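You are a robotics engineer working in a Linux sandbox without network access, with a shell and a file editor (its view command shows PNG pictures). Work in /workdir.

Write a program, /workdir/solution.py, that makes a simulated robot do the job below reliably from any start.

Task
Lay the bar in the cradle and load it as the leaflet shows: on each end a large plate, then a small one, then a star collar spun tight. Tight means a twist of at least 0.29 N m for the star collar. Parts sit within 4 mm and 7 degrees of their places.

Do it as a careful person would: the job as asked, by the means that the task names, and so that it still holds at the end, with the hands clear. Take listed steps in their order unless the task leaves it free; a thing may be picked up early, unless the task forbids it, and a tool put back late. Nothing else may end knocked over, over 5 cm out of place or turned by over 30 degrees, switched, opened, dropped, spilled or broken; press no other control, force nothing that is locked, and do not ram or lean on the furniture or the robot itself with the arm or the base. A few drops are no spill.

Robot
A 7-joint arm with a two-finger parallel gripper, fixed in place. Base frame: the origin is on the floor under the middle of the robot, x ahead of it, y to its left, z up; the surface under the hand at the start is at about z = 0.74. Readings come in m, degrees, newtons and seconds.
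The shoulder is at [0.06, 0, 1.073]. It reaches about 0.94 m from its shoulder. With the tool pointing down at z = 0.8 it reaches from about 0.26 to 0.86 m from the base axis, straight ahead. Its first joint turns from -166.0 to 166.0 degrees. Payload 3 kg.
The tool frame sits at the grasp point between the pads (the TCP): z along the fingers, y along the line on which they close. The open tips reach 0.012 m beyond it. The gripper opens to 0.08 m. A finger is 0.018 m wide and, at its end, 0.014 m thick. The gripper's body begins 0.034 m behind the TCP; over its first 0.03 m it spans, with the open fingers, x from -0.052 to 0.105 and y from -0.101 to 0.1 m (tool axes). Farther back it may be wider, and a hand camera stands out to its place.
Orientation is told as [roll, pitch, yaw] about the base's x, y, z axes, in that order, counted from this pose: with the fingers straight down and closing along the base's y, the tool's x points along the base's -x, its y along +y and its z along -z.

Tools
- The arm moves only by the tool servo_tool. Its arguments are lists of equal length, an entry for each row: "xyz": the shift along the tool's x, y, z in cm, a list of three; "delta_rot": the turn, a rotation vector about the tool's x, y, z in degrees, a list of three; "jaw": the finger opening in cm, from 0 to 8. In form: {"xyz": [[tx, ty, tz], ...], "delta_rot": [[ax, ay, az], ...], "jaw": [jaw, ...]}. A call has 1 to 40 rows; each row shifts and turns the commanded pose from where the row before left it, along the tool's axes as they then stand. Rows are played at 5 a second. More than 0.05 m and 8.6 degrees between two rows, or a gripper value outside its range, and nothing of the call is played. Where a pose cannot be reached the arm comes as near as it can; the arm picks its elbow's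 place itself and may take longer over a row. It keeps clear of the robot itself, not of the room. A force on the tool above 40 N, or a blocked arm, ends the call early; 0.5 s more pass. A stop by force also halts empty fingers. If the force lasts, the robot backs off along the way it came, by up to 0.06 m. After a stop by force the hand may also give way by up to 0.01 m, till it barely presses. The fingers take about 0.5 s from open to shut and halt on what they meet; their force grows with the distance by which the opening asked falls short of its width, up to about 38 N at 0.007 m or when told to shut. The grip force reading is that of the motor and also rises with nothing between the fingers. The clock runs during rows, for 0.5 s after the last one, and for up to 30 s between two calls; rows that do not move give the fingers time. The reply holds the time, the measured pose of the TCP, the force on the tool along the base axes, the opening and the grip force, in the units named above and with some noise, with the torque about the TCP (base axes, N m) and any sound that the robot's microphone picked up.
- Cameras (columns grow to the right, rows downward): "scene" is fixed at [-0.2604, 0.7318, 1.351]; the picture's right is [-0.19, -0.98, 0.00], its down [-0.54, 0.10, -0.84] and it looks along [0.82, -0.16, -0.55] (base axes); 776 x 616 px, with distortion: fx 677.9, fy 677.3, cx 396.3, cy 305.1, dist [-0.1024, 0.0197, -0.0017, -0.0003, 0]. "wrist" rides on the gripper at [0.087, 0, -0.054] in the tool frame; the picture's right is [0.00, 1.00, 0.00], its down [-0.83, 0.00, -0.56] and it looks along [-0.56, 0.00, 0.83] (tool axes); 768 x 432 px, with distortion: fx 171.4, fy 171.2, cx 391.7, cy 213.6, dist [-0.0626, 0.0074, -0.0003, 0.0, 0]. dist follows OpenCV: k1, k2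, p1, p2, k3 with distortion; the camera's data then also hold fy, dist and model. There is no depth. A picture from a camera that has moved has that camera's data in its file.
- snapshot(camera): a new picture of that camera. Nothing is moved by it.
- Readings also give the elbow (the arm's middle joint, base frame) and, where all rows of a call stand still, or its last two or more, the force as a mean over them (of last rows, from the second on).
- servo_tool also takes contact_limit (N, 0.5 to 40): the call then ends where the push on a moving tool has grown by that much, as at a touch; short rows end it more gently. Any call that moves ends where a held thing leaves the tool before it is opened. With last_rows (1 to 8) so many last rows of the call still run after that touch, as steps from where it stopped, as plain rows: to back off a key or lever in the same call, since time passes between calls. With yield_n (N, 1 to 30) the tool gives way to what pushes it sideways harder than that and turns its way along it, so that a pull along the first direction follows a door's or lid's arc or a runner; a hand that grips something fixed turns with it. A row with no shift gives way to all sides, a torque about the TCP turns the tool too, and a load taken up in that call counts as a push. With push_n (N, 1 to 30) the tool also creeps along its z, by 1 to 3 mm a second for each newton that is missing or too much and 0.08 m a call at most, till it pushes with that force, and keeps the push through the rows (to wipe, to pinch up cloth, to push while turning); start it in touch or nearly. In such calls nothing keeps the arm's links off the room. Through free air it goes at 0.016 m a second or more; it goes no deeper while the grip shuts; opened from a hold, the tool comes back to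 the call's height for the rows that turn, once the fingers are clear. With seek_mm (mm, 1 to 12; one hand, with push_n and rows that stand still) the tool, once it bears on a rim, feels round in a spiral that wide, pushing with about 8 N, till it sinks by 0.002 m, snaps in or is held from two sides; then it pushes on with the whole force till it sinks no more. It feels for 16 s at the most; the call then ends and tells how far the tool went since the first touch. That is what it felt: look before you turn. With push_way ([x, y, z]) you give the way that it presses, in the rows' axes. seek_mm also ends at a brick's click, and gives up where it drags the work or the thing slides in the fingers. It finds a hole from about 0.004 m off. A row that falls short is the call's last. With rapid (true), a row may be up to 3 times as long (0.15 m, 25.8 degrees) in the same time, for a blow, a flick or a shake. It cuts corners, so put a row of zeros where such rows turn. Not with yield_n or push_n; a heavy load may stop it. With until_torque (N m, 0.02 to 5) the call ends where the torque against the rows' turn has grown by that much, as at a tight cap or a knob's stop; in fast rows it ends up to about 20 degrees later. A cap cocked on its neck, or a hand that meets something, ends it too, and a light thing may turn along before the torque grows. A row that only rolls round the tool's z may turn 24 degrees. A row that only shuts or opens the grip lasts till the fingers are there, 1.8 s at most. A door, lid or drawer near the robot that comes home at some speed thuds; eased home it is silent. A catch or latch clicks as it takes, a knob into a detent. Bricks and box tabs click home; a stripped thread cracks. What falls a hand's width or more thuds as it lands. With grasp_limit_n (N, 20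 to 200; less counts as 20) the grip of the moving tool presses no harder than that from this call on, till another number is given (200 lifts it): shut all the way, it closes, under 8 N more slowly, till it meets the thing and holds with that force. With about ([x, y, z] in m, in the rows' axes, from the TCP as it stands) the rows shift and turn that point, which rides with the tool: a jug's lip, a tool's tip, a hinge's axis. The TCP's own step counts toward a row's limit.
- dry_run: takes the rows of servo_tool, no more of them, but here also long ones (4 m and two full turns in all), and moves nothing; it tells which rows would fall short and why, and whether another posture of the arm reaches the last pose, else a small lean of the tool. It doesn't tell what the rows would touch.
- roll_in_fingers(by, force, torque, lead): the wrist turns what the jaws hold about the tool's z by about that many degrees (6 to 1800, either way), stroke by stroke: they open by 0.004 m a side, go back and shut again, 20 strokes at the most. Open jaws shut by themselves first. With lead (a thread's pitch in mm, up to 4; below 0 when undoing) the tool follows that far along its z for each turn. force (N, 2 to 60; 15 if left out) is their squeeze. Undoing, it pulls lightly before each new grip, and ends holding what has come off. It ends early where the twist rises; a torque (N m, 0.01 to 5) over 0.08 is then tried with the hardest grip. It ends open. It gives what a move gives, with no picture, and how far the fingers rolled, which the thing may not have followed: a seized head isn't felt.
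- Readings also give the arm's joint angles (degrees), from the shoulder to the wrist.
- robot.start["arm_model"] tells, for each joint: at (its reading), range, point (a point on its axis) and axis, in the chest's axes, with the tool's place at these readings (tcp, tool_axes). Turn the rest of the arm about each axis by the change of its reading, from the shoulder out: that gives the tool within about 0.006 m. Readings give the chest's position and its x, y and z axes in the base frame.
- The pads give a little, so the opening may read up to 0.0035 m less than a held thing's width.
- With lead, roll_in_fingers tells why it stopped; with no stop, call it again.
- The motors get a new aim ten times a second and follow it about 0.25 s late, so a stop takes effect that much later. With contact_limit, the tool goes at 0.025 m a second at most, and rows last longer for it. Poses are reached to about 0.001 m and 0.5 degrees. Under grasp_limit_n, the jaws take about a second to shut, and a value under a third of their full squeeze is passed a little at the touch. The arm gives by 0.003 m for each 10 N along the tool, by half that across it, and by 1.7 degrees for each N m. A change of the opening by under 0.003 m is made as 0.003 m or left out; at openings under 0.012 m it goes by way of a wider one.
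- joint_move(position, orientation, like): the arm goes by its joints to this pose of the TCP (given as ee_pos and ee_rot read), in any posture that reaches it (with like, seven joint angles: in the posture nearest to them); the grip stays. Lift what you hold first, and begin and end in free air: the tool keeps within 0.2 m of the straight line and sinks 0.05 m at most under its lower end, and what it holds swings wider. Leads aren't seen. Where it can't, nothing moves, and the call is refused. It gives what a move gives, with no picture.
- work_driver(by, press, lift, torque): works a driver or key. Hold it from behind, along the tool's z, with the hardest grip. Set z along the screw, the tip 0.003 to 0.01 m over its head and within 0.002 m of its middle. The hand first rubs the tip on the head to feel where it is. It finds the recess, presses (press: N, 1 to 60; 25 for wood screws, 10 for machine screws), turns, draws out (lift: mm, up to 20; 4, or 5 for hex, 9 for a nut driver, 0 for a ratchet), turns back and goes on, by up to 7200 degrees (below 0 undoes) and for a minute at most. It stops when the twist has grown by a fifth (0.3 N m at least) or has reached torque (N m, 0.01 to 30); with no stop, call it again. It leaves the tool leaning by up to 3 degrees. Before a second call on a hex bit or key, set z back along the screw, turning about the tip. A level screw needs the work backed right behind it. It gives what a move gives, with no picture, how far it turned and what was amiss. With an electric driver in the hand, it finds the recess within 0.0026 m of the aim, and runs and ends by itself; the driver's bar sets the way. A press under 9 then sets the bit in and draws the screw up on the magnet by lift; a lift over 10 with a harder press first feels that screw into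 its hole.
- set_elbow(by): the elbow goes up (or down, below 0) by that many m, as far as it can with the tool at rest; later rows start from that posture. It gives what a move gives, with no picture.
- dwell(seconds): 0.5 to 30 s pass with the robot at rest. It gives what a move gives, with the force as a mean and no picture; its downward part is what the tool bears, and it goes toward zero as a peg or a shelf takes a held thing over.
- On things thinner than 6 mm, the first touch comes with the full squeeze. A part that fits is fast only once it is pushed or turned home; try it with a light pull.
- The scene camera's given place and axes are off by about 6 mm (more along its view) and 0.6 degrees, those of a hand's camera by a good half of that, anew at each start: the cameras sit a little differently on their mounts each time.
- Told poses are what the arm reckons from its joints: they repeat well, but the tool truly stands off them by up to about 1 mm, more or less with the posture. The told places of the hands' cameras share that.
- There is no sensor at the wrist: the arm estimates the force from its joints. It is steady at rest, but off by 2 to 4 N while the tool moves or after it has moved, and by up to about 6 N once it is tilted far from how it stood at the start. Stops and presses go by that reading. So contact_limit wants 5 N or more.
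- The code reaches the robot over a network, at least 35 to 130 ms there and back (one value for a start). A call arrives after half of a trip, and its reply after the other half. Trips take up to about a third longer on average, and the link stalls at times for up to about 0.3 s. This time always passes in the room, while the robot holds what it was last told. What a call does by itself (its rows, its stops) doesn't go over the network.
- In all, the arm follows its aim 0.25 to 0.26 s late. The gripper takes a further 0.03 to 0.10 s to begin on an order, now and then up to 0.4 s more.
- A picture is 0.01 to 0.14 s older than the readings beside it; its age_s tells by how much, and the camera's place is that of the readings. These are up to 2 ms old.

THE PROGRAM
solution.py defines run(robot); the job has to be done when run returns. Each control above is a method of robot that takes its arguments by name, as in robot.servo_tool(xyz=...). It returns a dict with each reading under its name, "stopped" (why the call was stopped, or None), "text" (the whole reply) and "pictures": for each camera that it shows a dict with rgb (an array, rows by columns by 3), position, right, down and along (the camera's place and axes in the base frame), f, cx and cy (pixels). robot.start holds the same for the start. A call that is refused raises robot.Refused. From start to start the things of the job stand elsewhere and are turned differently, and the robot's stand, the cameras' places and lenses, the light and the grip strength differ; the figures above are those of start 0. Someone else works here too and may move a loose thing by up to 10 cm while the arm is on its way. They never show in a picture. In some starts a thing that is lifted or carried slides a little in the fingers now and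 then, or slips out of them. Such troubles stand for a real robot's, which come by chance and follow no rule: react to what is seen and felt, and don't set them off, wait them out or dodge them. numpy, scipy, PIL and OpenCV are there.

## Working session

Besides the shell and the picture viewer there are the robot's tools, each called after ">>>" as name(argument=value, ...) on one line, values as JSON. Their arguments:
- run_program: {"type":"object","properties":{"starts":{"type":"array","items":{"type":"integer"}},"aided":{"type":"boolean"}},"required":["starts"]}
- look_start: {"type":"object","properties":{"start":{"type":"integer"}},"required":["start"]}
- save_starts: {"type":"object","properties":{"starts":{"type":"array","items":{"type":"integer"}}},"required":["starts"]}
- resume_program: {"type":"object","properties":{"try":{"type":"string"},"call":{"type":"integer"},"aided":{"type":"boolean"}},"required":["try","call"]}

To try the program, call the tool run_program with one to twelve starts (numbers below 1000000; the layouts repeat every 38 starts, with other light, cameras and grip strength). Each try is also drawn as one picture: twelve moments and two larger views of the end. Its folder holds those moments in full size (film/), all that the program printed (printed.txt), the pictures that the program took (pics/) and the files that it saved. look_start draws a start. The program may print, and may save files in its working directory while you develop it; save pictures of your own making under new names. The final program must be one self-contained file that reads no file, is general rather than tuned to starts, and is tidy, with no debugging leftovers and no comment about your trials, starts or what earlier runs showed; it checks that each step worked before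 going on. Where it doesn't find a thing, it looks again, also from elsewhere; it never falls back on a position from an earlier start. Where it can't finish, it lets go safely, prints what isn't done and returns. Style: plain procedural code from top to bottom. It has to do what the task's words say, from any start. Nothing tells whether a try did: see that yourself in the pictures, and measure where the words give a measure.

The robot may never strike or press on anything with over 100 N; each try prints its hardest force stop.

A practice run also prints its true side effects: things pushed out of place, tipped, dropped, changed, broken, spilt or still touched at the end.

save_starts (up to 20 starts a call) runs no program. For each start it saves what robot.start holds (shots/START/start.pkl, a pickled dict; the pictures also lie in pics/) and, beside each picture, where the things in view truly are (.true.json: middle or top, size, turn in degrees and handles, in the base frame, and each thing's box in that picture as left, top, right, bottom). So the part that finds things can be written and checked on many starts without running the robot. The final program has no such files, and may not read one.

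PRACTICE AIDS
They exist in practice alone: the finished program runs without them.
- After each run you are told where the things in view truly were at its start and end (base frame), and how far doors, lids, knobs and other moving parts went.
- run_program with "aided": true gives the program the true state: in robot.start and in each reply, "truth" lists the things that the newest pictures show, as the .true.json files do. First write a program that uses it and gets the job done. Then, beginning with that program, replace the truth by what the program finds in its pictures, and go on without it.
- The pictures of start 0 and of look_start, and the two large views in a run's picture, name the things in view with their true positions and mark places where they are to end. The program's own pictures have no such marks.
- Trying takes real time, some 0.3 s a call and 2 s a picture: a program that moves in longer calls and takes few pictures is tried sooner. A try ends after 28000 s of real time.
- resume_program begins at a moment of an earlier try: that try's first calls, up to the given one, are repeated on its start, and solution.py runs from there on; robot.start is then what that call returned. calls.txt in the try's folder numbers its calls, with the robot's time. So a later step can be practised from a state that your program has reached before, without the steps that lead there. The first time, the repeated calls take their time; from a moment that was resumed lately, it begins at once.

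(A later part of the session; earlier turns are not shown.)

View /workdir/out/last_079.png

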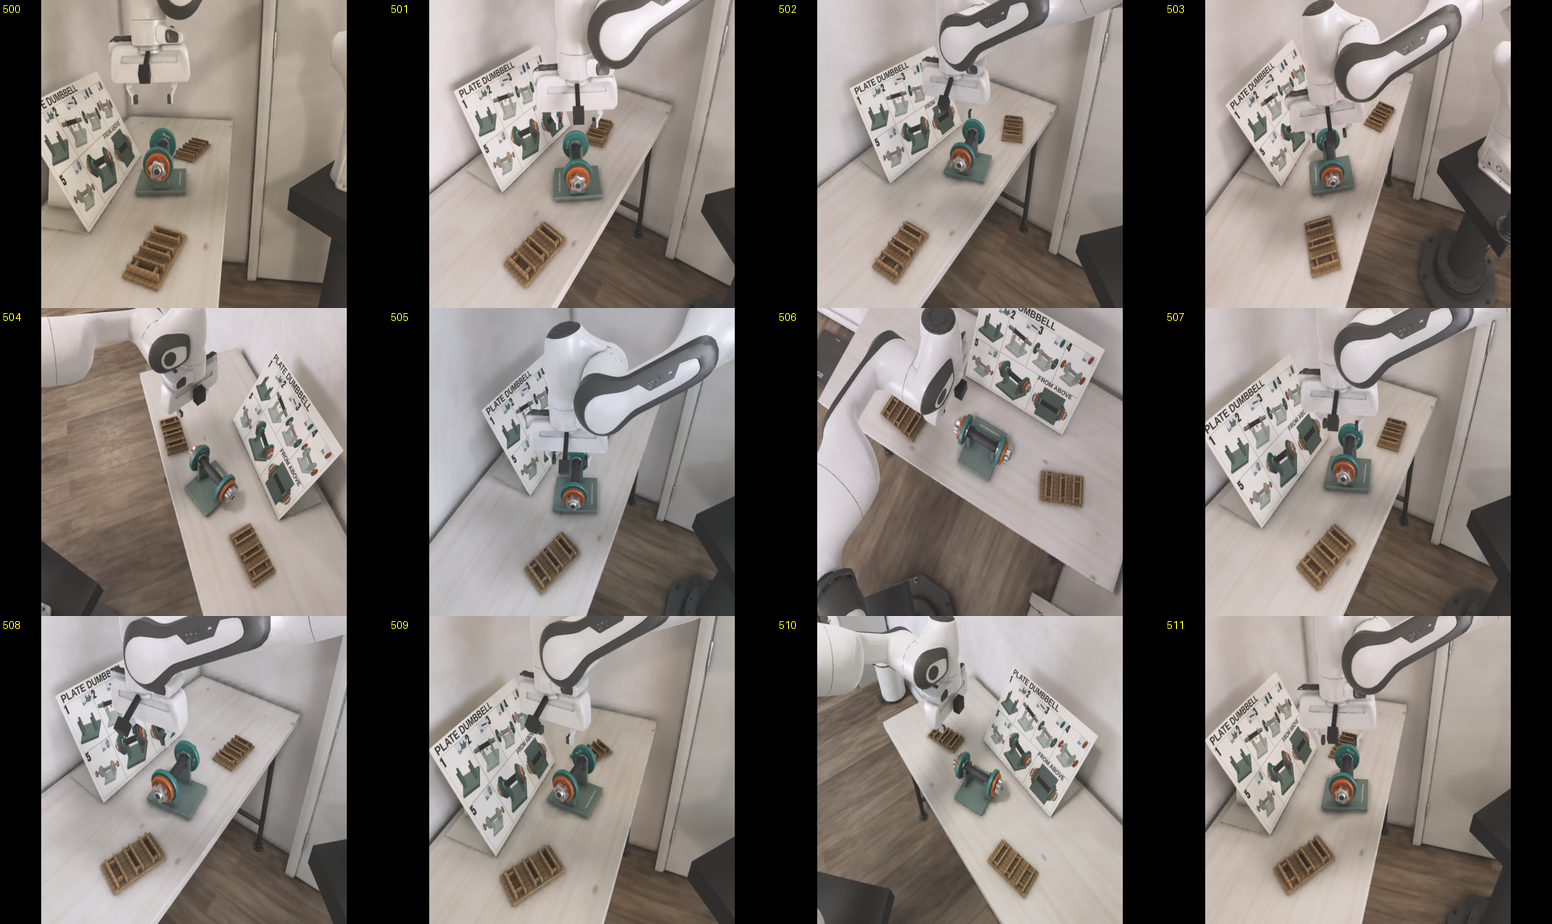

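```bash
cd /workdir && cmp solution.py runs/079_start511/solution.py && echo "identical to the one run"; grep -n -E "open\(|imread|imwrite|pickle|truth|np\.load|np\.save|import " solution.py; echo ---; grep -n -i -E "trial|debug|start [0-9]|run [0-9]|TODO|earlier" solution.py; echo ---; grep -n "print(" solution.py; echo ---; python -m pyflakes solution.py 2>&1 | head; sed -n 1,40p solution.py; echo ...; sed -n '/^def run/,$p' solution.py
```

```text
identical to the one run
2:from collections import namedtuple
3:from types import SimpleNamespace
5:import cv2
6:import numpy as np
7:from scipy.ndimage import gaussian_filter, map_coordinates
8:from scipy.optimize import least_squares
9:from scipy.spatial.transform import Rotation
---
---
1326:            print(f"Trouble with the {name}: {trouble}.")
1343:        print("The dumbbell is loaded and both collars are tight.")
1345:        print(f"Stopped: {trouble}. Not done:", ", ".join(f"{verb} the {name}" for verb, _, name in steps))
---
python3.13: No module named pyflakes
"""Lay the dumbbell bar in its cradle, load the plates and spin the star collars tight."""
from collections import namedtuple
from types import SimpleNamespace

import cv2
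import numpy as np
from scipy.ndimage import gaussian_filter, map_coordinates
from scipy.optimize import least_squares
from scipy.spatial.transform import Rotation

AXIS, ACROSS, UP = np.eye(3)
SIDES = (-1, 1)
TOOL_DOWN = np.diag([-1.0, 1.0, -1.0])
SHOULDER = np.array([0.06, 0.0, 1.073])
TABLE = 0.74
BAR_HEIGHT = 0.8245
HOVER = 0.895
ALOFT = 0.97


class Trouble(Exception):
    """A step did not work."""


# ---------------------------------------------------------------- geometry

def unit(v):
    return np.asarray(v, float) / np.linalg.norm(v)


def rotation(degrees):
    return Rotation.from_rotvec(degrees, degrees=True).as_matrix()


def turn(axis, degrees):
    return rotation(unit(axis) * degrees)


def swing(a, b):
    """The smallest turn from direction a to direction b, as a rotation vector in degrees."""
...
def run(robot):
    arm = SimpleNamespace(robot=robot, reading=robot.start, aim=tool_pose(robot.start), jaw=0.08,
                          shift=np.zeros(3), hold=None, taken=None, misses=[])
    steps = [("lay", lay_bar, "bar")]
    for verb, step, kind in (("load", load_plate, "large plate"), ("load", load_plate, "small plate"),
                             ("load", load_collar, "collar"), ("tighten", tighten_collar, "collar")):
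        steps += [(verb, step, f"{side} {kind}") for side in ("right", "left")]
    scene = {}
    try:
        scene = survey(arm)
        while steps:
            attempt(arm, scene, *steps[0][1:])
            steps.pop(0)
        print("The dumbbell is loaded and both collars are tight.")
    except (Trouble, robot.Refused) as trouble:
        print(f"Stopped: {trouble}. Not done:", ", ".join(f"{verb} the {name}" for verb, _, name in steps))
    let_go(arm, scene)
    move(arm, (at_height(arm.aim[0], 1.0), arm.aim[1]), jaw=0.08)
```

```bash
cd /workdir && grep -n -i -E "twist|tight" solution.py | head -40; echo; grep -c . runs/079_start5*/printed.txt
```

```text
1:"""Lay the dumbbell bar in its cradle, load the plates and spin the star collars tight."""
132:TIGHT = 0.29
1171:    """The tool pose astride a collar, rolled by an angle about the bar in the sense that tightens."""
1245:    Gives the least twist (N m) that this has put on the collar."""
1254:    free, aside, lean, twist = np.array(arm.reading["force"]), 0, 0, 0
1261:            twist = max(twist, 0.025 * (push - 0.5 * on_rim) + 0.019 * np.radians(dip) * on_lobe)
1267:    return twist
1270:def tighten_collar(arm, scene, name):
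1271:    """Wring a collar till it has borne well over the twist asked for three times."""
1276:    stack, twists = [name.replace("collar", kind) for kind in SEATS], []
1287:            height = 0.009 - 0.0015 * min(twists.count(0), 2)
1288:            twists.append(wring_collar(arm, scene, name, low + 30 + error, dip, height))
1290:        if sum(twist > 1.4 * TIGHT for twist in twists) == 3:
1292:    if sum(twist > 1.1 * TIGHT for twist in twists) < 2:
1293:        raise Trouble(f"the {name} is not tight")
1335:                             ("load", load_collar, "collar"), ("tighten", tighten_collar, "collar")):
1343:        print("The dumbbell is loaded and both collars are tight.")

runs/079_start500/printed.txt:1
runs/079_start501/printed.txt:2
runs/079_start502/printed.txt:1
runs/079_start503/printed.txt:3
runs/079_start504/printed.txt:1
runs/079_start505/printed.txt:1
runs/079_start506/printed.txt:2
runs/079_start507/printed.txt:1
runs/079_start508/printed.txt:1
runs/079_start509/printed.txt:2
runs/079_start510/printed.txt:1
runs/079_start511/printed.txt:2
```

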